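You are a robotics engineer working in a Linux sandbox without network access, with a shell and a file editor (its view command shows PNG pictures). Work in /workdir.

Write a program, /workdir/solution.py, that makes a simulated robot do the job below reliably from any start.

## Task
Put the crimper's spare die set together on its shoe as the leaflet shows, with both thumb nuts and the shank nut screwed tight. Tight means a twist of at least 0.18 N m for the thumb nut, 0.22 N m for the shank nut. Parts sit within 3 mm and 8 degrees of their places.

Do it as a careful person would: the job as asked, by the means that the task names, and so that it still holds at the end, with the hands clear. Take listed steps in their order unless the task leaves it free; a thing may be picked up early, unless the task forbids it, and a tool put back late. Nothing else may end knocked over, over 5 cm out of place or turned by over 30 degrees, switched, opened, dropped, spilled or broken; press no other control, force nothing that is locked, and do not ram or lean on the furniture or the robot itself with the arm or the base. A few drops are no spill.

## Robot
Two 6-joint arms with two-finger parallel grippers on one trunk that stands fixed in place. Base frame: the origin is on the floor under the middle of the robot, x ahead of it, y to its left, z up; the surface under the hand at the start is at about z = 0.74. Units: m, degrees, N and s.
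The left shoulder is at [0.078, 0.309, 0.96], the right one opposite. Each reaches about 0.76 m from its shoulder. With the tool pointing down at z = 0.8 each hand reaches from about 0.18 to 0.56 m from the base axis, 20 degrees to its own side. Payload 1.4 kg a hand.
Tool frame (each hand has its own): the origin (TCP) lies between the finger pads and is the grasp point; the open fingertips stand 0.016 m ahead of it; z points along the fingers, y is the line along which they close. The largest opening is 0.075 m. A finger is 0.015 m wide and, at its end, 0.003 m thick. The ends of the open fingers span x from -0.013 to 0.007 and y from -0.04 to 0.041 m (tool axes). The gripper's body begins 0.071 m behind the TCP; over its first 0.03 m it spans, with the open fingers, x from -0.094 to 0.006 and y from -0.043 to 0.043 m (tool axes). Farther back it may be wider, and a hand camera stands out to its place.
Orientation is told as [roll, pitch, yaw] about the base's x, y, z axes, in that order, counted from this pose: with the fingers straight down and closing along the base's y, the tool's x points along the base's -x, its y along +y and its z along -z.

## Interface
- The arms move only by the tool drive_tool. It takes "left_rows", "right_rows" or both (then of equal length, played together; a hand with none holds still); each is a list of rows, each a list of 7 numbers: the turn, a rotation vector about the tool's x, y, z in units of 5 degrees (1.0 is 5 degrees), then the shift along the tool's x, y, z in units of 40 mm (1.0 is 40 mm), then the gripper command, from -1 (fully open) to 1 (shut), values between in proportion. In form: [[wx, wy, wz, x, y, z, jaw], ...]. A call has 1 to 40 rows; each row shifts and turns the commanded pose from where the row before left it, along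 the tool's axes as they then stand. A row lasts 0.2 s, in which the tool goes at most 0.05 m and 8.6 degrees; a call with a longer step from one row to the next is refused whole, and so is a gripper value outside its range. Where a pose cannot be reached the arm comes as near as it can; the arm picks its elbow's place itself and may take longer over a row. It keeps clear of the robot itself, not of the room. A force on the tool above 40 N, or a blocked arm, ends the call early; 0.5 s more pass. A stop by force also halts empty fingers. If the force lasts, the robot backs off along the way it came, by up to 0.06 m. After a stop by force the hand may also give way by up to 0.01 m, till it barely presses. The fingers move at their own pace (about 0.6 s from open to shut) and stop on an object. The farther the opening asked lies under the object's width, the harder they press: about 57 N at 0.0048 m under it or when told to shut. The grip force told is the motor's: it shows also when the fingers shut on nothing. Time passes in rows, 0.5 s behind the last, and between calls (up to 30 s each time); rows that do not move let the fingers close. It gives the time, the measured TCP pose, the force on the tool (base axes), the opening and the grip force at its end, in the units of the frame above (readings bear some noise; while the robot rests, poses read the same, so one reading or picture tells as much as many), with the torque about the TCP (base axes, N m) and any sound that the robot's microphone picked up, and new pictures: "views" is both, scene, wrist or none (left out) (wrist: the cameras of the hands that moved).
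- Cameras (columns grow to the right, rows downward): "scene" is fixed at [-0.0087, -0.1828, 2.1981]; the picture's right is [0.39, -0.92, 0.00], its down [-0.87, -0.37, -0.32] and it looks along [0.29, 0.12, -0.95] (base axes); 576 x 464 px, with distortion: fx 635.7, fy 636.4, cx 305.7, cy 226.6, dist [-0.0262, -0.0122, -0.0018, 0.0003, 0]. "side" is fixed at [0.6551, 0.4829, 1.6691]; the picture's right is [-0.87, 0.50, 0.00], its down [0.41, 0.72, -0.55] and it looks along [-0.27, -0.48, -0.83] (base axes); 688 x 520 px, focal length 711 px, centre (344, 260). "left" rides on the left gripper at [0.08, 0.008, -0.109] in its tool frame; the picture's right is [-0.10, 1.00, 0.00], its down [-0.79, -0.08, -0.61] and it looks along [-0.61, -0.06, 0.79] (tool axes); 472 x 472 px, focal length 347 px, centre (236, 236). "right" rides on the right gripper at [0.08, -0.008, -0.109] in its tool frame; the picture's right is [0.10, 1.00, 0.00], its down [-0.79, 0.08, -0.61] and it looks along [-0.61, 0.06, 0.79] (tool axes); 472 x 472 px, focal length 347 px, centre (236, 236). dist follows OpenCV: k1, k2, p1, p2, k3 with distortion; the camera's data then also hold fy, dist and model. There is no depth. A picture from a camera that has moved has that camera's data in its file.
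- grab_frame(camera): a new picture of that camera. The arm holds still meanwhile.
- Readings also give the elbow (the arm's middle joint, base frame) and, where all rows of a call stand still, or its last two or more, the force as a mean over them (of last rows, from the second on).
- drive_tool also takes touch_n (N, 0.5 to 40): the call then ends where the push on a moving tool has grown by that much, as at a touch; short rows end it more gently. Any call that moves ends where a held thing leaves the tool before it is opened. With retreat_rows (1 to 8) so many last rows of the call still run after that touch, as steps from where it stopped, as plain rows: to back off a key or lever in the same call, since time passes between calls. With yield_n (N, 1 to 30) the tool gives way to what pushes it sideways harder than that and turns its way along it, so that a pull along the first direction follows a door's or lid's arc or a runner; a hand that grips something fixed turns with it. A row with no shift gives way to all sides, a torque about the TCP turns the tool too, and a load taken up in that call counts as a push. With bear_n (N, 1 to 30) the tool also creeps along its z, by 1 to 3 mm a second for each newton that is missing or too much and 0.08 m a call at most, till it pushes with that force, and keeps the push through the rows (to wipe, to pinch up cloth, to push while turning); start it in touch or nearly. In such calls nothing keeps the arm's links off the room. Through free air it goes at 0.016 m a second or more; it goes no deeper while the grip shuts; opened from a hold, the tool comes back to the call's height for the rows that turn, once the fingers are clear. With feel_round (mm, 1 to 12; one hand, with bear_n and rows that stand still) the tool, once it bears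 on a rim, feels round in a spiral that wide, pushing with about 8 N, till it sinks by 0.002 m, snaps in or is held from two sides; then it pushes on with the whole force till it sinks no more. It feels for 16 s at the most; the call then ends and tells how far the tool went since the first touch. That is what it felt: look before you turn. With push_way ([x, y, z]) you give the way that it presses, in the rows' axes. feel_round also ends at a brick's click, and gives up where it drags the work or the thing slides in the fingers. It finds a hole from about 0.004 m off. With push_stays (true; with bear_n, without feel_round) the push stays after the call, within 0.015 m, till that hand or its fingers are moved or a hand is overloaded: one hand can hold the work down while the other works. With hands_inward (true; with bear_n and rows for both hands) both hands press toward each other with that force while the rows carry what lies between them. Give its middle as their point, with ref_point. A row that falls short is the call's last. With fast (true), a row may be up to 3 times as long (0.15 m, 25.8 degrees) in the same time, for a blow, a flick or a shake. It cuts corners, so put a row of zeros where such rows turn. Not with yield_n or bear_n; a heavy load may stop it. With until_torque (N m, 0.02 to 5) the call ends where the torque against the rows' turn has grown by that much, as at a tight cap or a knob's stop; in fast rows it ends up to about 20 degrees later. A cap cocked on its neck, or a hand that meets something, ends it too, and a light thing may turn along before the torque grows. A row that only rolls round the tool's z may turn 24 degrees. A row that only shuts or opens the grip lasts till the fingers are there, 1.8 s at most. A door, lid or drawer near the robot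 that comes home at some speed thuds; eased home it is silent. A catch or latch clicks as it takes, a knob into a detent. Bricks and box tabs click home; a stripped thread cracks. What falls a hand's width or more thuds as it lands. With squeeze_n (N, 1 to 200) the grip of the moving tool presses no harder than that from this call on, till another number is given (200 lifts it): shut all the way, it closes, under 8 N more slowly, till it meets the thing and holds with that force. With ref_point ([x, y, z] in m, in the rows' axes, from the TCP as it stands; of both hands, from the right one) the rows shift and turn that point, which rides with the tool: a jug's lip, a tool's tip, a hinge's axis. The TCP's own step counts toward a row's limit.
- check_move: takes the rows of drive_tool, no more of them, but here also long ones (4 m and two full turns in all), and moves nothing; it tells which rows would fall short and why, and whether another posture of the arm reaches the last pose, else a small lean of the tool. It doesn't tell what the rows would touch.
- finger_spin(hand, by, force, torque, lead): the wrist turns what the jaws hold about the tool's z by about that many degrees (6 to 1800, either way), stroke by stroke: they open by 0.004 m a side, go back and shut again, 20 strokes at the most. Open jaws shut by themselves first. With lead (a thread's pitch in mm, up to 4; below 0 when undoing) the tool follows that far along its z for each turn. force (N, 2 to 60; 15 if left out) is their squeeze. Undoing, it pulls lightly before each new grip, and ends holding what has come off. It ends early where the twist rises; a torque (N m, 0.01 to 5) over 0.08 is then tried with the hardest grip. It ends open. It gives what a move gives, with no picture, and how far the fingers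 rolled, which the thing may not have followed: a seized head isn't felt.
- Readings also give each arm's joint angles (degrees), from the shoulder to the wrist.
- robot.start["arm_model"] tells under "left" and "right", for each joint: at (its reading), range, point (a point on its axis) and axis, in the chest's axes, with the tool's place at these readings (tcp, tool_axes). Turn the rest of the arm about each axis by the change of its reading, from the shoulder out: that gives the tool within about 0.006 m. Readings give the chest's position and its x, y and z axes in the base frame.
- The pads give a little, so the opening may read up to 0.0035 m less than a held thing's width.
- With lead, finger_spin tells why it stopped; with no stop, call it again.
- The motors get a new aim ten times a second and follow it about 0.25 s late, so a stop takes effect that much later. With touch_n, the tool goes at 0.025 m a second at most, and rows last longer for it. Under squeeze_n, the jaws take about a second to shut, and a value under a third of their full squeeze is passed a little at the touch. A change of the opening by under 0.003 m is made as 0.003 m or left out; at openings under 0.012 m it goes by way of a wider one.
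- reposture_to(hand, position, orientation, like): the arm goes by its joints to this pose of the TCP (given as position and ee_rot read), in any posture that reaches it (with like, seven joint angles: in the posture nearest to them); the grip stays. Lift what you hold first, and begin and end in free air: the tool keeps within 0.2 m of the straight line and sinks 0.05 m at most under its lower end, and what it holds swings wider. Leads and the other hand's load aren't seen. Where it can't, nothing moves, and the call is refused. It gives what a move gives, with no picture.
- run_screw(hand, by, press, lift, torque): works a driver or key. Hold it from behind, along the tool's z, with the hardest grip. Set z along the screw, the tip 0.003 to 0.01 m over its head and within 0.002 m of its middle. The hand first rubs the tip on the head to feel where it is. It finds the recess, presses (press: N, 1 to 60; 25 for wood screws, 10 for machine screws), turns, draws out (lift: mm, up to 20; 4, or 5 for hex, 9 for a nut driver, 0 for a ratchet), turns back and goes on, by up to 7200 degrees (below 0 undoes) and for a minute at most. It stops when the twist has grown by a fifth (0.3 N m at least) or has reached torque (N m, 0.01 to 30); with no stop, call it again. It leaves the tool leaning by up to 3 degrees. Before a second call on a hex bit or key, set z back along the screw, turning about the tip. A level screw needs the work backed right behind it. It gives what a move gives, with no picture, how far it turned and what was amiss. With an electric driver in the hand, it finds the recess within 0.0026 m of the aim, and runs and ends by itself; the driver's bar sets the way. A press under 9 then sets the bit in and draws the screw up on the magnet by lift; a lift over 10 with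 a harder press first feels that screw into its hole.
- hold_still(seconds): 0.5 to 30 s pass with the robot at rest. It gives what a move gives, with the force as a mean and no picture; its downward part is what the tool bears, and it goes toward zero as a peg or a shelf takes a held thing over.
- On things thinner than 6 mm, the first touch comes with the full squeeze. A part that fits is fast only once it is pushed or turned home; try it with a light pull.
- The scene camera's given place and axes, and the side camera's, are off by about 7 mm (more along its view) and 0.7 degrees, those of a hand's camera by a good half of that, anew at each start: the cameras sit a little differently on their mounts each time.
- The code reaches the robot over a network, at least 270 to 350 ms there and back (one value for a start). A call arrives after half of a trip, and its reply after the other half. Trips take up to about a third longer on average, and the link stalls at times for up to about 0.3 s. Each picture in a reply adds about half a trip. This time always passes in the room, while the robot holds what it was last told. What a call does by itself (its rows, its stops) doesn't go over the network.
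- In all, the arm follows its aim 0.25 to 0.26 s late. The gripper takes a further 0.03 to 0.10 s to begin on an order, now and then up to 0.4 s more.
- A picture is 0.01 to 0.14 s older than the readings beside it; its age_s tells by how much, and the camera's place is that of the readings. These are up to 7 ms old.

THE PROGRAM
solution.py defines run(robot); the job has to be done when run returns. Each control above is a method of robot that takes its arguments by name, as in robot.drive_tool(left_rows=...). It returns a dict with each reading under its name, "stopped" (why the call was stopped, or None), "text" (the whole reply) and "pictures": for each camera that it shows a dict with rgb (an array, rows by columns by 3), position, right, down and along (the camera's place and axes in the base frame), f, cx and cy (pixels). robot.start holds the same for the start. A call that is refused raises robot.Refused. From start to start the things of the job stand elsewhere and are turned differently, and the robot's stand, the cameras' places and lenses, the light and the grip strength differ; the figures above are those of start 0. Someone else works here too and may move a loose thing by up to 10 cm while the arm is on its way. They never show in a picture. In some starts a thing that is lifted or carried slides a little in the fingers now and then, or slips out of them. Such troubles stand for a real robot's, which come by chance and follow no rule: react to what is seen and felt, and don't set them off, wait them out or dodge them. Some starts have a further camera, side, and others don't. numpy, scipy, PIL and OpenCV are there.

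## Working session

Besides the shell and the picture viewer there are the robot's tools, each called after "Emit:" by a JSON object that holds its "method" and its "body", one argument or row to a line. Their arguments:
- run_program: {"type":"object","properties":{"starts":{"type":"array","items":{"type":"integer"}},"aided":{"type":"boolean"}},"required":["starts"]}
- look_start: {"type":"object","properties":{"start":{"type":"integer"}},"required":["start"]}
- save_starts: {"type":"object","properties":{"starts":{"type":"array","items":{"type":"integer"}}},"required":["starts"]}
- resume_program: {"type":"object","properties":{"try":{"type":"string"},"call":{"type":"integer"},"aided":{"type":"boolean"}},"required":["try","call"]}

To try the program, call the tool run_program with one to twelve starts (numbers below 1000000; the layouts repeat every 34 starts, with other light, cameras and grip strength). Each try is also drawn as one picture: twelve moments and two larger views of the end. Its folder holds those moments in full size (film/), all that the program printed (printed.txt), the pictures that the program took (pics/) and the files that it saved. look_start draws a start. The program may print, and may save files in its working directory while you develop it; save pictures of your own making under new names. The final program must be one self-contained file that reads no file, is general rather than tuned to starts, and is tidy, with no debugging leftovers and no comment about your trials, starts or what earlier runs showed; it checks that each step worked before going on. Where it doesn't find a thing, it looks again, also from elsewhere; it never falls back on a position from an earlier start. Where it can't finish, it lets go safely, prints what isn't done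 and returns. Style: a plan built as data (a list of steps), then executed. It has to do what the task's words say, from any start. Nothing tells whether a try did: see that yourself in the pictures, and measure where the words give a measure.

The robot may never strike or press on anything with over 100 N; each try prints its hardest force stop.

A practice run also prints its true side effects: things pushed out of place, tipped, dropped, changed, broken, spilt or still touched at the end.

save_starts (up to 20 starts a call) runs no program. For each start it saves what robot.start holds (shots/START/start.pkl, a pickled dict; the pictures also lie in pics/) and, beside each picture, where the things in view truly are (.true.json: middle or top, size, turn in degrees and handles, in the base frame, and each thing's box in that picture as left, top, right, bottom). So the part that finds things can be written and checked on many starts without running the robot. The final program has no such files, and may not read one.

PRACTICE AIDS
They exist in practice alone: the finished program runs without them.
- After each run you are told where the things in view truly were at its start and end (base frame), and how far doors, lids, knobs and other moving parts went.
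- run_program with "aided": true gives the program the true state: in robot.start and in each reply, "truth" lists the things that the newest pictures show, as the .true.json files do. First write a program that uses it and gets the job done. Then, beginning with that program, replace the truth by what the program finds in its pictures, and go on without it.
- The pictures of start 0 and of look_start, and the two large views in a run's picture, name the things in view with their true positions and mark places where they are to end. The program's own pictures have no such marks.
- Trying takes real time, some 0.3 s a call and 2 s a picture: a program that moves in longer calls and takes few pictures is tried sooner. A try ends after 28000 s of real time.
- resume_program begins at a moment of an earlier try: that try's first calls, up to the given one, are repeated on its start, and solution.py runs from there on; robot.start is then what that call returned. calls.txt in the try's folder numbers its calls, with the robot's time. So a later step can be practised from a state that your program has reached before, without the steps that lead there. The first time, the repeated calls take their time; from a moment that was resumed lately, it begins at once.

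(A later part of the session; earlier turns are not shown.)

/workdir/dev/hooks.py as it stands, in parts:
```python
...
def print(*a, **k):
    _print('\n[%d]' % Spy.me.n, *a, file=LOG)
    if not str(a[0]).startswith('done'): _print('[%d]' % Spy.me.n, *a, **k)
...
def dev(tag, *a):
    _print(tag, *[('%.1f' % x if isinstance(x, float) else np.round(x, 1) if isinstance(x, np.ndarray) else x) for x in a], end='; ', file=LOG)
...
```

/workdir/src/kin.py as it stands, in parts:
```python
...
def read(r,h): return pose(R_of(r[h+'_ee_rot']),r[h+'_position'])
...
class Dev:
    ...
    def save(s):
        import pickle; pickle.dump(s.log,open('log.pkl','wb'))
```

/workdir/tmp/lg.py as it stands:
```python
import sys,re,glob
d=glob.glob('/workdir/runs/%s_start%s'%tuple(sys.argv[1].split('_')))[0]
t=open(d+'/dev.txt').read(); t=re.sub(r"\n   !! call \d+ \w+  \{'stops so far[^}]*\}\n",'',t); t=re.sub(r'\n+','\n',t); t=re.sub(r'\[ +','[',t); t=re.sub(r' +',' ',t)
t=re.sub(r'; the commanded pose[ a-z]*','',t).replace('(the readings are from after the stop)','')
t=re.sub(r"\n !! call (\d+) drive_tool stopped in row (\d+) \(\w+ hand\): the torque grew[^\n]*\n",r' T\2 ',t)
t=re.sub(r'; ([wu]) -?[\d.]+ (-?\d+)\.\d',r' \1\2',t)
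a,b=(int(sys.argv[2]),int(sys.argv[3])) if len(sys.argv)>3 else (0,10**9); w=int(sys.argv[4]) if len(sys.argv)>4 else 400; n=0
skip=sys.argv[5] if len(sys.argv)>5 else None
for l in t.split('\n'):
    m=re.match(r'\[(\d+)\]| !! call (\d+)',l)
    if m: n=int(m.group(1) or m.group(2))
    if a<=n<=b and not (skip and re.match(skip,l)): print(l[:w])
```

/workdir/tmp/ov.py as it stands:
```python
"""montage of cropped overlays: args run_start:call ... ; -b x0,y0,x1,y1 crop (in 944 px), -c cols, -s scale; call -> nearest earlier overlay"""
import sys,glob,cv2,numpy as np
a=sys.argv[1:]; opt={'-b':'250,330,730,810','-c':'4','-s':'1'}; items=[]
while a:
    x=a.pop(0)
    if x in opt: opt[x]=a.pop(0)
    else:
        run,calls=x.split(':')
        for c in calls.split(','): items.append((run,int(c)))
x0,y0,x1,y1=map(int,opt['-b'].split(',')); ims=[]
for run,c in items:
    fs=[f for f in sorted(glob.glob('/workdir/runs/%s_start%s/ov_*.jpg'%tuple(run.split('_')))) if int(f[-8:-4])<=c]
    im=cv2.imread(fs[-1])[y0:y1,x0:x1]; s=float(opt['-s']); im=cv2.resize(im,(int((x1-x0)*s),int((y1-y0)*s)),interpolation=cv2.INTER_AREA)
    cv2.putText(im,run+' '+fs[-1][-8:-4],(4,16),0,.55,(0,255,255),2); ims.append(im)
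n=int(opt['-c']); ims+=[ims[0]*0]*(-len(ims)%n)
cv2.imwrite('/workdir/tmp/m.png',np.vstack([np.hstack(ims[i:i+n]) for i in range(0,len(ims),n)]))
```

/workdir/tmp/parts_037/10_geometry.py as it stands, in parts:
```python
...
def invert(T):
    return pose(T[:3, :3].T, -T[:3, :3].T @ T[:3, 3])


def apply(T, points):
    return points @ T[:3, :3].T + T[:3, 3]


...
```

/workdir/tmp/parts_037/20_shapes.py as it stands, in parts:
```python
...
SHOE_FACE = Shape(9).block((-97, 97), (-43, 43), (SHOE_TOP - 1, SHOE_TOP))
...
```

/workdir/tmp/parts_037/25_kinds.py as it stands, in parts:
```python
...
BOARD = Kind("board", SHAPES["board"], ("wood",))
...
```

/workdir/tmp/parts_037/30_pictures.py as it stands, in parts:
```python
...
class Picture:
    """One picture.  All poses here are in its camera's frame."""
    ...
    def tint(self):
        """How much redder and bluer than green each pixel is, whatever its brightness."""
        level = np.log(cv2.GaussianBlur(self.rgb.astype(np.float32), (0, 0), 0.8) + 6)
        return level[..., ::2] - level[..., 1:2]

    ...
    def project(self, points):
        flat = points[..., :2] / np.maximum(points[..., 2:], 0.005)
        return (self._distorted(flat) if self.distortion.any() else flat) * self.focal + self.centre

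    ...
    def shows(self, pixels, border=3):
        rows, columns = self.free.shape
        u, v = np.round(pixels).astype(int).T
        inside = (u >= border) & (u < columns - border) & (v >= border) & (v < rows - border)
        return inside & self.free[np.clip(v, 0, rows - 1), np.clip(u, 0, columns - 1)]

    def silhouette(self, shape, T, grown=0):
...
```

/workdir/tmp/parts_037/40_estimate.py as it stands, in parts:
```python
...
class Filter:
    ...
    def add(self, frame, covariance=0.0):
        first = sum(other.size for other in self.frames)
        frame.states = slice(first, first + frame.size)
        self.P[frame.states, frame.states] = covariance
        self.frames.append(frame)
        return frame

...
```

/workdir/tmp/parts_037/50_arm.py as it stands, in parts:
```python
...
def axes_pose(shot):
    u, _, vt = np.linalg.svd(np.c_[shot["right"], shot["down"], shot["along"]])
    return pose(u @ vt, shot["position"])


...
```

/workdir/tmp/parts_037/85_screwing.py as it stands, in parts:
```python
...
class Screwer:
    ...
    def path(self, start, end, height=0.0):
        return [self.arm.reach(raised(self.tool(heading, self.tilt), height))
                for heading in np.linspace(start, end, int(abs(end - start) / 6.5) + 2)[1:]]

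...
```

```bash
cd /workdir && cat > tmp/wb.py <<'E'
import sys,glob,json,cv2,numpy as np,re,pickle
sys.path.insert(0,'src'); from core import *
def load(f):
    d=json.load(open(f[:-4]+'.json')); d['rgb']=cv2.imread(f)[...,::-1].copy(); return d
def mode(t,c,r=0.25):
    for _ in range(12):
        m=np.linalg.norm(t-c,axis=1)<r
        if not m.any(): return c,0
        c=np.median(t[m],axis=0)
    return c,m.mean()
seen={}
for d in sorted(glob.glob('runs/0*_start*')): seen[int(d.split('start')[1])]=d
for s in range(34): seen.setdefault(s,'shots/%d'%s)
for s,d in sorted(seen.items()):
    out=[]
    for cam in ('scene','left','right'):
        f=d+'/pics/000_%s.png'%cam
        try: sh=load(f)
        except Exception as e: continue
        p=Picture(sh); C=axes_pose(sh)
        if cam=='scene':
            x,y=np.mgrid[0.25:0.7:0.005,-0.5:0.5:0.005]; px=p.project(apply(invert(C),np.c_[x.ravel(),y.ravel(),0.74+0*x.ravel()])); px=np.round(px[p.shows(px)]).astype(int)
            t=p.tint[px[:,1],px[:,0]]; g=p.rgb[px[:,1],px[:,0],1]
        else: t=p.tint[:300].reshape(-1,2); g=p.rgb[:300,:,1].ravel()
        c,share=mode(t,np.array([-0.7,0.05]))
        out.append('%5.2f %5.2f (%2.0f%% g%3.0f)'%(c[0],c[1],share*100,np.median(g[np.linalg.norm(t-c,axis=1)<0.2])))
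    print('%3d'%s,' | '.join(out))
E
python tmp/wb.py
```

```text
  0 -0.85  0.08 (58% g 85) | -0.80  0.05 (76% g100) | -0.84  0.09 (56% g 92)
  1 -0.75  0.08 (55% g 82) | -0.79  0.05 (54% g 81) | -0.79  0.07 (54% g 87)
  2 -0.76  0.11 (49% g106) | -0.79  0.08 (39% g146) | -0.80  0.12 (35% g118)
  3 -0.75  0.07 (61% g 93) | -0.76  0.05 (52% g100) | -0.77  0.06 (46% g 97)
  4 -0.75 -0.00 (54% g 95) | -0.75  0.01 (54% g123) | -0.76  0.03 (49% g 90)
  5 -0.75  0.05 (52% g 82) | -0.74  0.02 (34% g113) | -0.79  0.05 (35% g100)
  6 -0.68  0.01 (45% g 91) | -0.75  0.02 (58% g 97) | -0.74  0.03 (37% g104)
  7 -0.71  0.03 (51% g 91) | -0.79  0.02 (44% g 70) | -0.79  0.06 (47% g 89)
  8 -0.78  0.05 (54% g 80) | -0.84  0.08 (70% g 95) | -0.86  0.11 (45% g 86)
  9 -0.81  0.13 (46% g 88) | -0.80  0.09 (56% g 87) | -0.78  0.11 (56% g 95)
 10 -0.70  0.03 (65% g 80) | -0.84  0.10 (54% g100) | -0.81  0.10 (62% g101)
 11 -0.86  0.10 (53% g 82) | -0.77  0.06 (47% g 92) | -0.78  0.06 (44% g115)
 12 -0.71  0.01 (40% g 82) | -0.80  0.04 (39% g 92) | -0.72  0.02 (35% g107)
 13 -0.71  0.03 (60% g 88) | -0.80  0.06 (67% g 88) | -0.78  0.05 (57% g 95)
 14 -0.74  0.01 (59% g 90) | -0.84  0.04 (51% g 78) | -0.78  0.05 (58% g104)
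 15 -0.73  0.03 (52% g109) | -0.77  0.03 (37% g107) | -0.79  0.06 (36% g118)
 16 -0.76  0.04 (61% g 98) | -0.81  0.07 (52% g101) | -0.74  0.04 (59% g124)
 17 -0.75  0.09 (58% g103) | -0.84  0.12 (62% g113) | -0.83  0.11 (65% g129)
 18 -0.76  0.08 (51% g 93) | -0.79  0.08 (65% g 97) | -0.79  0.05 (52% g 87)
 19 -0.70 -0.00 (46% g106) | -0.73  0.02 (64% g 74) | -0.72  0.00 (59% g 97)
 20 -0.74  0.08 (60% g 85) | -0.79  0.06 (57% g 89) | -0.78  0.06 (48% g 98)
 21 -0.76  0.05 (57% g 84) | -0.87  0.08 (59% g 94) | -0.86  0.10 (59% g 88)
 22 -0.73  0.04 (64% g 83) | -0.82  0.06 (56% g 88) | -0.86  0.08 (37% g103)
 23 -0.76  0.04 (66% g 80) | -0.83  0.06 (51% g 84) | -0.79  0.06 (48% g 84)
 24 -0.83  0.02 (63% g 79) | -0.79 -0.01 (61% g 89) | -0.73 -0.02 (58% g 79)
 25 -0.82  0.11 (55% g 94) | -0.80  0.07 (52% g104) | -0.80  0.09 (44% g124)
 26 -0.73  0.05 (65% g113) | -0.74  0.05 (56% g102) | -0.74  0.04 (40% g130)
 27 -0.76  0.10 (64% g 90) | -0.75  0.08 (66% g 96) | -0.82  0.11 (57% g 91)
 28 -0.71  0.02 (58% g 98) | -0.76 -0.01 (64% g 76) | -0.78  0.03 (48% g 72)
 29 -0.75  0.08 (58% g 88) | -0.77  0.07 (56% g 88) | -0.77  0.08 (54% g 85)
 30 -0.77  0.12 (60% g 95) | -0.82  0.11 (30% g 95) | -0.80  0.14 (45% g110)
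 31 -0.73  0.04 (57% g 92) | -0.73  0.04 (68% g 91) | -0.74  0.04 (60% g 99)
 32 -0.64  0.00 (61% g 95) | -0.75  0.01 (59% g 97) | -0.77  0.02 (56% g105)
 33 -0.80  0.07 (50% g 75) | -0.81  0.08 (55% g 88) | -0.77  0.07 (43% g113)
 36 -0.78  0.04 (54% g 94) | -0.79  0.03 (39% g 96) | -0.79  0.03 (34% g 99)
 37 -0.72  0.08 (62% g107) | -0.80  0.08 (52% g122) | -0.78  0.06 (45% g124)
 41 -0.70  0.12 (54% g 96) | -0.77  0.06 (59% g102) | -0.76  0.07 (57% g124)
 43 -0.87  0.14 (59% g107) | -0.80  0.06 (73% g106) | -0.78  0.08 (56% g105)
 44 -0.75  0.06 (65% g 73) | -0.81  0.06 (53% g 97) | -0.78  0.07 (62% g 94)
 45 -0.85  0.07 (50% g 90) | -0.77  0.07 (58% g 97) | -0.81  0.08 (44% g110)
 46 -0.78  0.06 (56% g 80) | -0.79  0.05 (41% g 86) | -0.78  0.07 (36% g 96)
 48 -0.75  0.05 (56% g 80) | -0.84  0.08 (52% g 98) | -0.80  0.08 (49% g 95)
 49 -0.81  0.07 (54% g 87) | -0.79  0.07 (36% g107) | -0.79  0.07 (28% g122)
 50 -0.79  0.05 (64% g 85) | -0.81  0.04 (68% g 91) | -0.80  0.01 (43% g 93)
 51 -0.74  0.03 (60% g 88) | -0.76  0.01 (63% g 85) | -0.82  0.07 (66% g111)
 52 -0.86  0.13 (43% g 85) | -0.80  0.09 (61% g 72) | -0.83  0.11 (50% g 92)
 53 -0.75  0.08 (58% g 75) | -0.82  0.08 (64% g 83) | -0.78  0.10 (58% g 84)
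 54 -0.75  0.05 (64% g104) | -0.84  0.06 (40% g115) | -0.81  0.06 (45% g 99)
 57 -0.80  0.09 (61% g 86) | -0.71  0.04 (50% g115) | -0.83  0.12 (54% g120)
 58 -0.76  0.07 (63% g 96) | -0.81  0.09 (62% g114) | -0.77  0.08 (57% g100)
 59 -0.73  0.01 (57% g106) | -0.68 -0.01 (49% g114) | -0.73  0.02 (43% g136)
 60 -0.75  0.09 (47% g101) | -0.81  0.10 (48% g114) | -0.77  0.08 (39% g104)
 62 -0.72  0.02 (54% g 80) | -0.75  0.04 (57% g 81) | -0.72  0.02 (52% g 80)
 64 -0.77  0.09 (58% g100) | -0.84  0.09 (30% g122) | -0.76  0.08 (45% g119)
 66 -0.75  0.10 (63% g 86) | -0.83  0.13 (65% g 85) | -0.80  0.13 (49% g 91)
103 -0.78  0.07 (50% g 81) | -0.84  0.08 (53% g 87) | -0.82  0.07 (43% g 87)
104 -0.74  0.06 (40% g103) | -0.80  0.09 (41% g128) | -0.77  0.05 (37% g130)
107 -0.76  0.11 (54% g106) | -0.84  0.12 (27% g110) | -0.79  0.10 (33% g112)
114 -0.64 -0.01 (48% g 97) | -0.79  0.07 (41% g 88) | -0.80  0.10 (31% g108)
116 -0.77  0.13 (60% g106) | -0.78  0.12 (69% g117) | -0.78  0.11 (58% g105)
121 -0.71  0.01 (61% g139) | -0.77  0.03 (62% g 89) | -0.77  0.01 (58% g101)
123 -0.80  0.12 (52% g 89) | -0.77  0.07 (67% g 84) | -0.79  0.09 (69% g 94)
127 -0.71  0.02 (62% g 99) | -0.77  0.02 (49% g103) | -0.74  0.02 (42% g117)
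134 -0.78  0.09 (51% g 95) | -0.79  0.08 (54% g 91) | -0.81  0.10 (50% g 88)
170 -0.74  0.02 (60% g 82) | -0.75 -0.00 (56% g 85) | -0.77 -0.00 (52% g 79)
174 -0.73  0.10 (61% g108) | -0.74  0.06 (55% g115) | -0.75  0.10 (52% g124)
176 -0.80  0.10 (51% g 80) | -0.85  0.10 (61% g 92) | -0.80  0.09 (36% g 78)
177 -0.78  0.09 (52% g 94) | -0.82  0.09 (53% g 78) | -0.89  0.10 (58% g 95)
180 -0.78  0.07 (61% g 81) | -0.74  0.03 (58% g 86) | -0.81  0.08 (61% g 88)
181 -0.70  0.03 (55% g134) | -0.78  0.03 (63% g 94) | -0.76  0.04 (43% g137)
183 -0.81  0.07 (59% g 89) | -0.85  0.08 (63% g 98) | -0.74  0.04 (55% g 99)
185 -0.75  0.05 (52% g 94) | -0.81  0.08 (36% g103) | -0.70  0.04 (36% g 94)
186 -0.73  0.09 (59% g 88) | -0.81  0.12 (67% g 95) | -0.84  0.13 (45% g 81)
188 -0.77  0.02 (48% g 77) | -0.79  0.03 (64% g 96) | -0.78 -0.00 (55% g 70)
190 -0.75  0.06 (63% g110) | -0.73  0.05 (59% g 96) | -0.79  0.07 (47% g 87)
192 -0.77  0.03 (52% g 98) | -0.87  0.10 (58% g103) | -0.76  0.01 (49% g109)
193 -0.97  0.24 (62% g108) | -0.79  0.16 (61% g 95) | -0.77  0.13 (57% g131)
194 -0.68 -0.03 (66% g 77) | -0.80  0.04 (64% g103) | -0.89  0.12 (53% g105)
197 -0.74  0.01 (63% g 88) | -0.71 -0.02 (65% g 83) | -0.72 -0.04 (58% g 80)
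198 -0.82  0.10 (50% g 79) | -0.79  0.11 (65% g 95) | -0.81  0.11 (73% g 91)
199 -0.72 -0.02 (58% g 84) | -0.73  0.02 (60% g 87) | -0.77  0.03 (54% g 89)
201 -0.77  0.04 (49% g105) | -0.97  0.10 (73% g120) | -0.80  0.04 (59% g 99)
203 -0.83  0.03 (51% g 80) | -0.86  0.05 (42% g 83) | -0.82  0.02 (50% g 90)
205 -0.76  0.11 (46% g 92) | -0.77  0.10 (54% g 90) | -0.77  0.10 (45% g101)
206 -0.72  0.07 (56% g 91) | -0.74  0.08 (42% g103) | -0.76  0.07 (38% g106)
207 -0.78  0.03 (52% g 95) | -0.77  0.03 (53% g106) | -0.80  0.02 (46% g 92)
209 -0.78  0.09 (52% g 97) | -0.82  0.09 (45% g 98) | -0.79  0.07 (34% g105)
212 -0.85  0.09 (45% g 87) | -0.80  0.06 (77% g101) | -0.79  0.07 (43% g 82)
```

```bash
cd /workdir && cat > tmp/wb2.py <<'E'
import sys,glob,json,cv2,numpy as np,re,pickle
sys.path.insert(0,'src'); from core import *
def load(f):
    d=json.load(open(f[:-4]+'.json')); d['rgb']=cv2.imread(f)[...,::-1].copy(); return d
def mode(t,c,r=0.25):
    for _ in range(8):
        m=np.linalg.norm(t-c,axis=1)<r
        if not m.any(): return c,0
        c=np.median(t[m],axis=0)
    return c,m.mean()
rows=[]
for d in sorted(glob.glob('runs/03[3-7]_start*')):
    try: f=open(d+'/snaps.pkl','rb')
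    except: continue
    snaps=[]
    while True:
        try: snaps.append(pickle.load(f))
        except Exception: break
    files=sorted(glob.glob(d+'/pics/*.png')); got=set()
    for sn in snaps[:12]:
        if sn['side'] in got: continue
        c=[x for x in files if x.endswith('_%s.png'%sn['side']) and abs(int(x.split('/')[-1][:3])-sn['n'])<=1 and int(x.split('/')[-1][:3])>0]
        if not c: continue
        p=Picture(load(c[-1])); back=invert(sn['camera'])
        T=back@sn['things'][0][2]; m=p.silhouette(SHOE_FACE,T,-3)
        if sn['side']!='scene': m[330:]=False
        if m.sum()<500: continue
        got.add(sn['side'])
        mat,share=mode(p.tint[::4,::4].reshape(-1,2),np.array([-0.77,0.06]))
        b=[t for t in sn['things'] if t[0]=='board' and t[1]]
        w=np.array([np.nan]*2)
        if b:
            mb=p.silhouette(BOARD.shape,back@b[0][2],-3)
            if sn['side']!='scene': mb[300:]=False
            if mb.sum()>500: w=np.median(p.tint[mb],axis=0)
        rows.append((sn['side']=='scene',*mat,*np.median(p.tint[m],axis=0),*w,share))
R=np.array(rows,float); np.save('tmp/wb.npy',R)
np.set_printoptions(precision=3,suppress=True)
for sc in (1,0):
    r=R[R[:,0]==sc]; print('scene' if sc else 'hand',len(r),'mat',r[:,1:3].mean(0),r[:,1:3].std(0),'share min',r[:,7].min())
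    for name,k in (('shoe',3),('wood',5)):
        q=r[~np.isnan(r[:,k])]
        for c in (0,1):
            a=np.polyfit(q[:,1+c],q[:,k+c],1); print('  ',name,'rb'[c],'mean %.3f sd %.3f slope %.2f resid %.3f resid(slope1) %.3f'%(q[:,k+c].mean(),q[:,k+c].std(),a[0],(q[:,k+c]-np.polyval(a,q[:,1+c])).std(),(q[:,k+c]-q[:,1+c]).std()))
p=Picture(load('runs/037_start193/pics/006_scene.png')); print(np.median(p.tint[275:310,305:365].reshape(-1,2),axis=0),np.median(p.tint[275:320,175:250].reshape(-1,2),axis=0),mode(p.tint[::4,::4].reshape(-1,2),np.array([-0.77,0.06])))
E
python tmp/wb2.py
```

```text
scene 32 mat [-0.77  0.06] [0.044 0.043] share min 0.26412835249042144
   shoe r mean -0.025 sd 0.038 slope 0.79 resid 0.014 resid(slope1) 0.017
   shoe b mean 0.078 sd 0.041 slope 0.95 resid 0.004 resid(slope1) 0.004Traceback (most recent call last):
  File "/workdir/tmp/wb2.py", line 44, in <module>
    a=np.polyfit(q[:,1+c],q[:,k+c],1); print('  ',name,'rb'[c],'mean %.3f sd %.3f slope %.2f resid %.3f resid(slope1) %.3f'%(q[:,k+c].mean(),q[:,k+c].std(),a[0],(q[:,k+c]-np.polyval(a,q[:,1+c])).std(),(q[:,k+c]-q[:,1+c]).std()))
    raise TypeError("expected non-empty vector for x")
TypeError: expected non-empty vector for x
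```

```bash
cd /workdir && sed -i "s/        for c in (0,1):/        for c in (0,1) if len(q)>3 else ():/" tmp/wb2.py && python tmp/wb2.py
```

```text
scene 32 mat [-0.77  0.06] [0.044 0.043] share min 0.26412835249042144
   shoe r mean -0.025 sd 0.038 slope 0.79 resid 0.014 resid(slope1) 0.017
   shoe b mean 0.078 sd 0.041 slope 0.95 resid 0.004 resid(slope1) 0.004
hand 42 mat [-0.773  0.071] [0.049 0.031] share min 0.20985349037632864
   shoe r mean -0.094 sd 0.158 slope 1.68 resid 0.135 resid(slope1) 0.139
   shoe b mean 0.076 sd 0.033 slope 0.85 resid 0.020 resid(slope1) 0.021
   wood r mean -0.211 sd 0.275 slope 0.90 resid 0.272 resid(slope1) 0.272
   wood b mean 0.048 sd 0.041 slope 0.96 resid 0.029 resid(slope1) 0.029
[-0.24   0.237] [-0.032 -0.084] (array([-0.982,  0.235], dtype=float32), np.float64(0.35997365900383144))
```

```bash
cd /workdir && python tmp/lg.py 037_198 280 420 260 | head -70
```

```text
[323] done: thumb nut tight on the left stud
sits 264.9 -25.7 0.1; 
[326] t=757 PICK thumb nut right direct tilt -0 cost 0.4 opening 42.6; 
[338] place direct cost 1.2 drop 4.5 width 24.1 slid [-0.7 0. 1.5 0.1 0. 0. ]; over [0. 0.2 8.6 0.5 0.2 -0.3]; in 0 7.0; in 0 7.0; in 2 6.9; in 3.5 6.5; 
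[354] FORGOT thumb nut; 
[390] extra die block 0.44/0.62 at [0.561, -0.065, 0.771] tilt 120 
```

```bash
cd /workdir && python tmp/lg.py 037_197 740 1000 420 | head -70
```

```text
[749] place direct cost 2.1 drop 0 width 39.7 slid [-1.2 -0.2 0.1 0.9 -0.3 -0. ]; over [3.3 1.2 42.1 1.2 -0.6 0.1]; in 0 43.5; in 2 44.0; in 3.5 45.1; over [2.4 1.3 41.6 1.2 -0.3 0. ]; in 0 42.9; in 2 44.8; in 3.5 45.5; over [3.7 2. 41.3 1.5 -0.9 0.1]; in 0 44.2; in 2 44.1; in 3.5 45.1; over [4.4 1.7 40.7 1. -1. -0.1]; in 0 43.4; in 2 44.9; in 3.5 45.7; 
[807] punch plate on the pillars: the punch plate does not go in
in 0 23.0; in 0 16.2; in 0 8.2; in 0 0.8; in 0 -1.1; in 0 -1.4; in 0 -1.5; 
[821] FOUND punch plate 0.80/0.80 at [0.297, -0.082, 0.751] tilt 0 sits 199.4 -67.8 46.7; 
[823] t=1780 PICK punch plate left direct tilt 30 cost 2.0 opening 58.0; 
[827] FORGOT punch plate; 
[827] punch plate on the pillars: the punch plate is not where it was
[833] FOUND punch plate 0.79/0.81 at [0.297, -0.082, 0.751] tilt 0 sits 199.6 -68.0 46.7; 
[835] t=1823 PICK punch plate right direct tilt 20 cost 2.4 opening 38.4; 
[847] place direct cost 0.4 drop 0 width 21.1 slid [0.3 -0.1 0.9 0.1 0.1 0.1]; over [-0.3 -0.2 31.2 -0. 0.3 0.2]; in 0 21.1; in 0 12.7; in 0 3.6; in 0 -0.1; sits 0.8 0.1 0.3; 
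[862] done: punch plate on the pillars
sits 426.6 -52.4 0.3; 
[866] FORGOT punch; 
[866] punch through the boss: the punch is not where it was
[870] weak punch 0.57/0.61 at [0.692, 0.392, 0.746] tilt 82 
[870] weak punch 0.57/0.61 at [0.692, 0.392, 0.746] tilt 85 
[870] weak punch 0.57/0.61 at [0.692, 0.392, 0.746] tilt 82 
[912] weak carton 0.65/0.68 at [0.747, -0.542, 0.77] tilt 0 
[912] weak carton 0.65/0.69 at [0.747, -0.542, 0.77] tilt 0 
[912] FOUND carton 0.65/0.69 at [0.747, -0.542, 0.77] tilt 0 
[916] extra shank nut 0.56/0.68 at [0.465, -0.067, 0.778] tilt 110 
[927] FORGOT holder; 
 !! call 934 drive_tool stopped in row 5 (left hand): the force on the tool passed its limit at 40 N (the readings {}
[959] FOUND holder 0.87/0.88 at [0.454, 0.249, 0.754] tilt 0 
[981] weak punch 0.49/0.59 at [0.712, 0.394, 0.746] tilt 83 
[981] weak punch 0.50/0.60 at [0.712, 0.394, 0.746] tilt 83 
[981] weak punch 0.50/0.60 at [0.712, 0.394, 0.746] tilt 82 
[991] FOUND punch 0.63/0.67 at [0.712, 0.394, 0.746] tilt 82 sits 454.8 -49.4 82.2; 
[993] punch through the boss: no way to take the punch to its place
```

```bash
cd /workdir && ls runs/037_start198/ov_03[3-9]*.jpg | tr '\n' ' '; python tmp/ov.py 037_198:343,346,354,357,361,365,369,373 -b 150,250,800,900 -c 4 -s 0.7
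```

```text
runs/037_start198/ov_0330.jpg runs/037_start198/ov_0333.jpg runs/037_start198/ov_0338.jpg runs/037_start198/ov_0340.jpg runs/037_start198/ov_0342.jpg runs/037_start198/ov_0345.jpg runs/037_start198/ov_0354.jpg runs/037_start198/ov_0359.jpg runs/037_start198/ov_0364.jpg runs/037_start198/ov_0366.jpg runs/037_start198/ov_0368.jpg runs/037_start198/ov_0370.jpg runs/037_start198/ov_0372.jpg runs/037_start198/ov_0374.jpg runs/037_start198/ov_0377.jpg runs/037_start198/ov_0379.jpg runs/037_start198/ov_0383.jpg runs/037_start198/ov_0385.jpg runs/037_start198/ov_0387.jpg runs/037_start198/ov_0390.jpg runs/037_start198/ov_0393.jpg runs/037_start198/ov_0395.jpg runs/037_start198/ov_0397.jpg 
```

View /workdir/tmp/m.png

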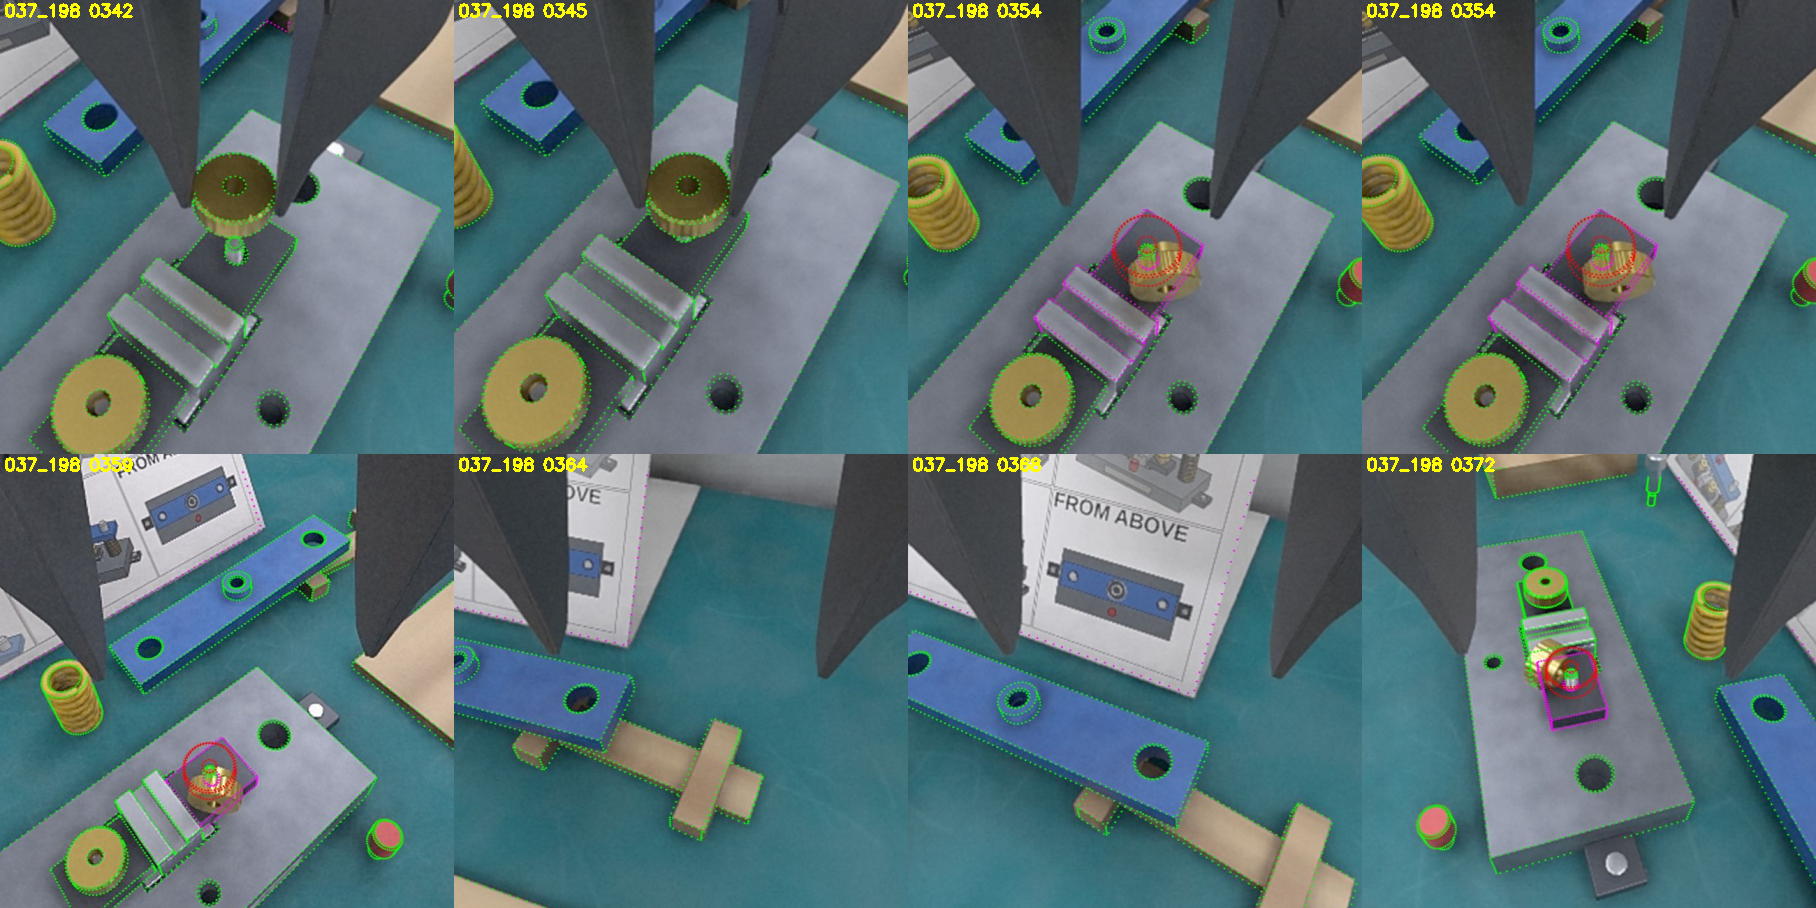

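```bash
cd /workdir && python - <<'E'
import glob,re
for kind in ('thumb nut','shank nut'):
  print(kind)
  for d in sorted(glob.glob('runs/03[67]_start*')):
    t=open(d+'/dev.txt').read(); t=re.sub(r"\n   !! call \d+ \w+  \{'stops so far[^}]*\}\n",'',t)
    for m in re.finditer(r'PICK %s (\w+) direct tilt (\S+)[^\n]*\n+\[(\d+)\] place direct([^\n]*)'%kind,t):
        s=m.group(4); ov=re.findall(r'over \[([^\]]*)\]',s)
        print(d[-3:],m.group(1)[0],m.group(2),m.group(3),' | '.join(' '.join(o.split()[:3]) for o in ov),'in',','.join(re.findall(r'in \S+ (\S+);',s)),'sits',re.findall(r'sits ([^;]*);',s)[:1])
E
```

```text
thumb nut
170 r 5 148 -0.7 0.3 9.2 in 5.4 sits ['0.6 4.9 0.6']
170 r 5 314 0.5 -0.8 12.5 in 4.6 sits ['0.5 5.3 0.5']
174 r 30 144 -0.4 -0.6 13.2 in 6.3,6.1,5.7,5.7 sits ['0.6 5.7 0.1']
174 r 20 393 -0.8 -0.3 12.8 in 4.7 sits ['0.3 5.7 0.5']
176 l 20 166 0.5 0.4 11.2 in 5.5,5.4 sits ['0.3 5.8 0.3']
176 r 35 367 -0.1 0.6 7.9 in 5.5,5.5,5.2 sits ['0.2 5.9 0.4']
177 l 5 195 -0.6 0.8 9.3 in 5.2 sits ['0.5 5.0 0.7']
177 r 1 372 0. -0.2 10.5 in 4.5 sits ['0.5 5.2 0.4']
180 l 20 146 -0.2 -0.1 8.6 in 4.7 sits ['0.2 5.8 0.2']
180 r -5 338  in  sits []
180 r 5 359 -0.3 -0.4 9.8 in 4.8 sits ['0.5 5.4 0.2']
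181 l -5 192 -0.4 -0.5 12. in 4.9 sits ['0.4 5.3 0.5']
181 r 35 378 0.4 -0.6 13. in 7.5,5.4 sits ['0.3 5.8 0.3']
183 r 20 145 -0.6 0.1 12.7 in 5.2 sits ['0.4 5.8 0.3']
183 r -5 334 -0. -0.2 10.5 in 4.3 sits ['0.6 4.8 0.3']
185 l 35 214 0.8 0.4 8.9 in 5.4 sits ['0.4 5.9 0.1']
185 l 40 440 -0.3 1.2 9.1 in 5.6,5.7,5.6,5.4 sits ['0.3 6.0 0.2']
186 l 25 172 -0.3 0.1 7.9 in 5.9,5.9,5.9,5.8 sits ['0.3 5.9 0.6']
186 r -0 389 -0.8 -0.2 10.7 in 5.2 sits ['0.5 5.1 0.7']
188 l 5 150 -0.8 -0.3 12. in 5.3 sits ['0.5 5.3 0.3']
188 r 10 334 0.2 0.4 8.9 in 5.7,5.6,6.0,6.0 sits ['0.4 5.5 0.5']
190 r 40 164 -0.5 -0.7 9.3 in 5.5,5.5,5.1 sits ['0.4 5.9 0.3']
190 r 20 395 -0.1 -0.1 11. in 5.3 sits ['0.2 5.7 0.7']
192 l 35 149 -0.4 0.4 10.6 in 5.5,5.4 sits ['0.3 5.9 0.7']
192 l 25 338 0.3 0.1 11.9 in 5.8,5.6,5.5 sits ['0.3 5.9 0.1']
194 r 15 154 0.5 1.2 6. in 5.3 sits ['0.5 5.6 0.5']
194 r 5 336 -0.3 0.5 11.2 in 5.0 sits ['0.5 5.2 0.5']
197 r 20 203 -0.1 0.3 7.3 in 5.2 sits ['0.2 6.0 0.6']
197 r 0 412 -0.2 -0.5 12.9 in 4.8 sits ['0.5 5.0 0.6']
198 l 5 168 -0.8 0.4 9.9 in 4.9 sits ['0.5 5.3 0.1']
198 r -0 338 0. 0.2 8.6 in 7.0,7.0,6.9,6.5 sits []
199 l 5 187 -0.2 0.3 10.4 in 5.3 sits ['0.4 4.9 1.2']
199 l 26 374 -1. -0.1 12.6 in 7.2,7.0,6.9,6.1 sits ['0.3 6.0 0.9']
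201 l 30 170 0.6 0.1 11.1 in 5.7,5.5,5.5,5.4 sits ['0.5 5.9 1.1']
201 r 40 354 0.2 0.5 12.5 in 5.9,5.8,5.3 sits ['0.3 5.9 0.5']
203 l 30 213 -0.3 -0.2 11.5 in 5.8,5.6,5.8,5.8 sits ['0.3 6.0 0.5']
203 r 20 444 0.1 -0.7 10. in 5.1 sits ['0.2 5.9 0.8']
205 l 5 152 -0.2 0.1 12.4 in 4.8 sits ['0.2 5.6 0.4']
205 r 20 325 0.5 -0.2 12.2 in 8.1,8.1,5.2 sits ['0.2 5.9 0.3']
206 r 40 211 -0.5 -0.3 8.5 in 4.6 sits ['0.0 6.2 0.5']
206 r 30 461 -0.2 -0.9 8.7 in 5.3 sits ['0.2 6.1 0.6']
207 l 20 158 -0.7 0.3 11.4 in 8.2,8.1,5.4 sits ['0.3 5.7 0.2']
207 r 55 413 0.3 -0.9 11.6 in 6.1,6.1,5.9,5.5 sits ['0.0 6.1 0.3']
209 r 55 255 0.2 0.6 12.8 in 6.9,6.7,6.0,6.0 sits ['0.2 5.9 0.3']
209 r 50 478 -0.6 -0.4 10.6 in 7.5,7.4,5.5 sits ['0.1 6.1 0.6']
212 r -5 168 -0.6 -0.1 9.4 in 4.6 sits ['0.4 4.7 1.0']
212 r 15 344 0.4 -0.6 12.3 in 6.1,5.7,5.2 sits ['0.2 5.7 0.3']
shank nut
170 r 47 781 0.2 -0.5 21.2 in 11.5,4.7 sits ['0.3 4.4 0.1']
174 r -36 869 0.9 -0.3 21.6 in 8.2,4.7 sits ['0.2 5.4 0.1']
176 r -37 816 -0.7 0.4 19.5 in 7.7,4.8 sits ['0.2 5.3 0.3']
177 l -37 819 0. 0.6 20. in 8.3,4.4 sits ['0.4 5.0 0.7']
180 l 57 809 -0.5 -1. 16.5 in 7.0,6.4 sits ['2.4 4.3 7.7']
180 r 20 842 0.4 -0.6 23.1 in 11.4,5.3 sits ['0.8 5.2 0.4']
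181 l -22 872 -1. 0.2 20.4 in 8.3,4.8 sits ['0.4 5.2 0.2']
183 l 57 739 -1.5 0. 14.8 in 6.4 sits ['1.9 4.9 5.6']
185 r -37 894 -0.4 -0.3 17.4 in 5.5 sits ['0.9 5.6 0.4']
186 l -37 834 -0.2 -0.7 20.3 in 8.4,4.8 sits ['0.4 5.4 0.3']
188 r -32 803 -0.8 -0.8 19.4 in 8.2,5.4 sits ['0.4 5.2 0.4']
190 r -32 829 -0.1 -0. 20.3 in 7.7,4.7 sits ['0.2 5.3 0.0']
192 r -37 783 0.2 -0.7 21.1 in 8.4,4.8 sits ['0.0 5.4 0.2']
194 r 51 778 -0.2 -0. 20.7 in 8.5,5.2 sits ['0.3 5.0 0.2']
199 l 52 782 -0.9 -0.1 20.4 in 8.7,5.5 sits ['0.8 2.1 0.1']
201 l 52 828 -0.4 -0.8 20.6 in 8.3,4.6 sits ['0.3 4.5 0.1']
203 r -27 947 0.1 0. 20.3 in 8.5,5.0 sits ['0.3 5.2 0.2']
205 l 57 738 -0.8 0.2 18.6 in 10.2,7.3,7.3,7.0,4.6 sits ['0.7 4.5 0.2']
206 l -36 1013 -0.1 0.5 20.7 in 7.3,4.2 sits ['0.7 5.0 0.5']
207 r -27 889 -1. -0.8 18.2 in 7.7,4.5 sits ['0.5 5.3 0.1']
209 l -37 970 -0.4 -0.8 21.1 in 8.4,4.4 sits ['0.1 5.2 0.4']
212 r 52 883 -0.2 0.4 21.1 in 10.4,5.0 sits ['0.1 4.3 0.1']
```

```bash
cd /workdir && python tmp/lg.py 037_197 700 750 300; python tmp/ov.py 037_197:749,752,758,772,812,821,827,866 -b 0,0,944,944 -c 4 -s 0.5
```

```text
[711] place direct cost 0.3 drop 0 width 24.8 slid [0.1 0. -0.5 0. 0. -0.1]; over [-0.1 0.1 74.1 -0.2 0.2 0.1]; in 0 64.9; in 0 55.2; in 0 44.6; in 0 35.1; in 0 25.9; in 0 16.9; in 0 7.6; in 0 -0.3; sits 0.2 2.0 1.0; 
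[732] done: spring over the right pillar
sits 344.2 -58.3 51.5; 
[735] t=1632 PICK punch plate right direct tilt 40 cost 1.2 opening 58.0; 
[749] place direct cost 2.1 drop 0 width 39.7 slid [-1.2 -0.2 0.1 0.9 -0.3 -0. ]; over [3.3 1.2 42.1 1.2 -0.6 0.1]; in 0 43.5; in 2 44.0; in 3.5 45.1; over [2.4 1.3 41.6 1.2 -0.3 0. ]; in 0 42.9; in 2 44.8; in 3.5 45.5; over [3.7 2. 41.3 1.5 -0.9 0.1]; in 0 44.2; in 2 44.1; in 3.5 45.1; over [4.4 1.
```

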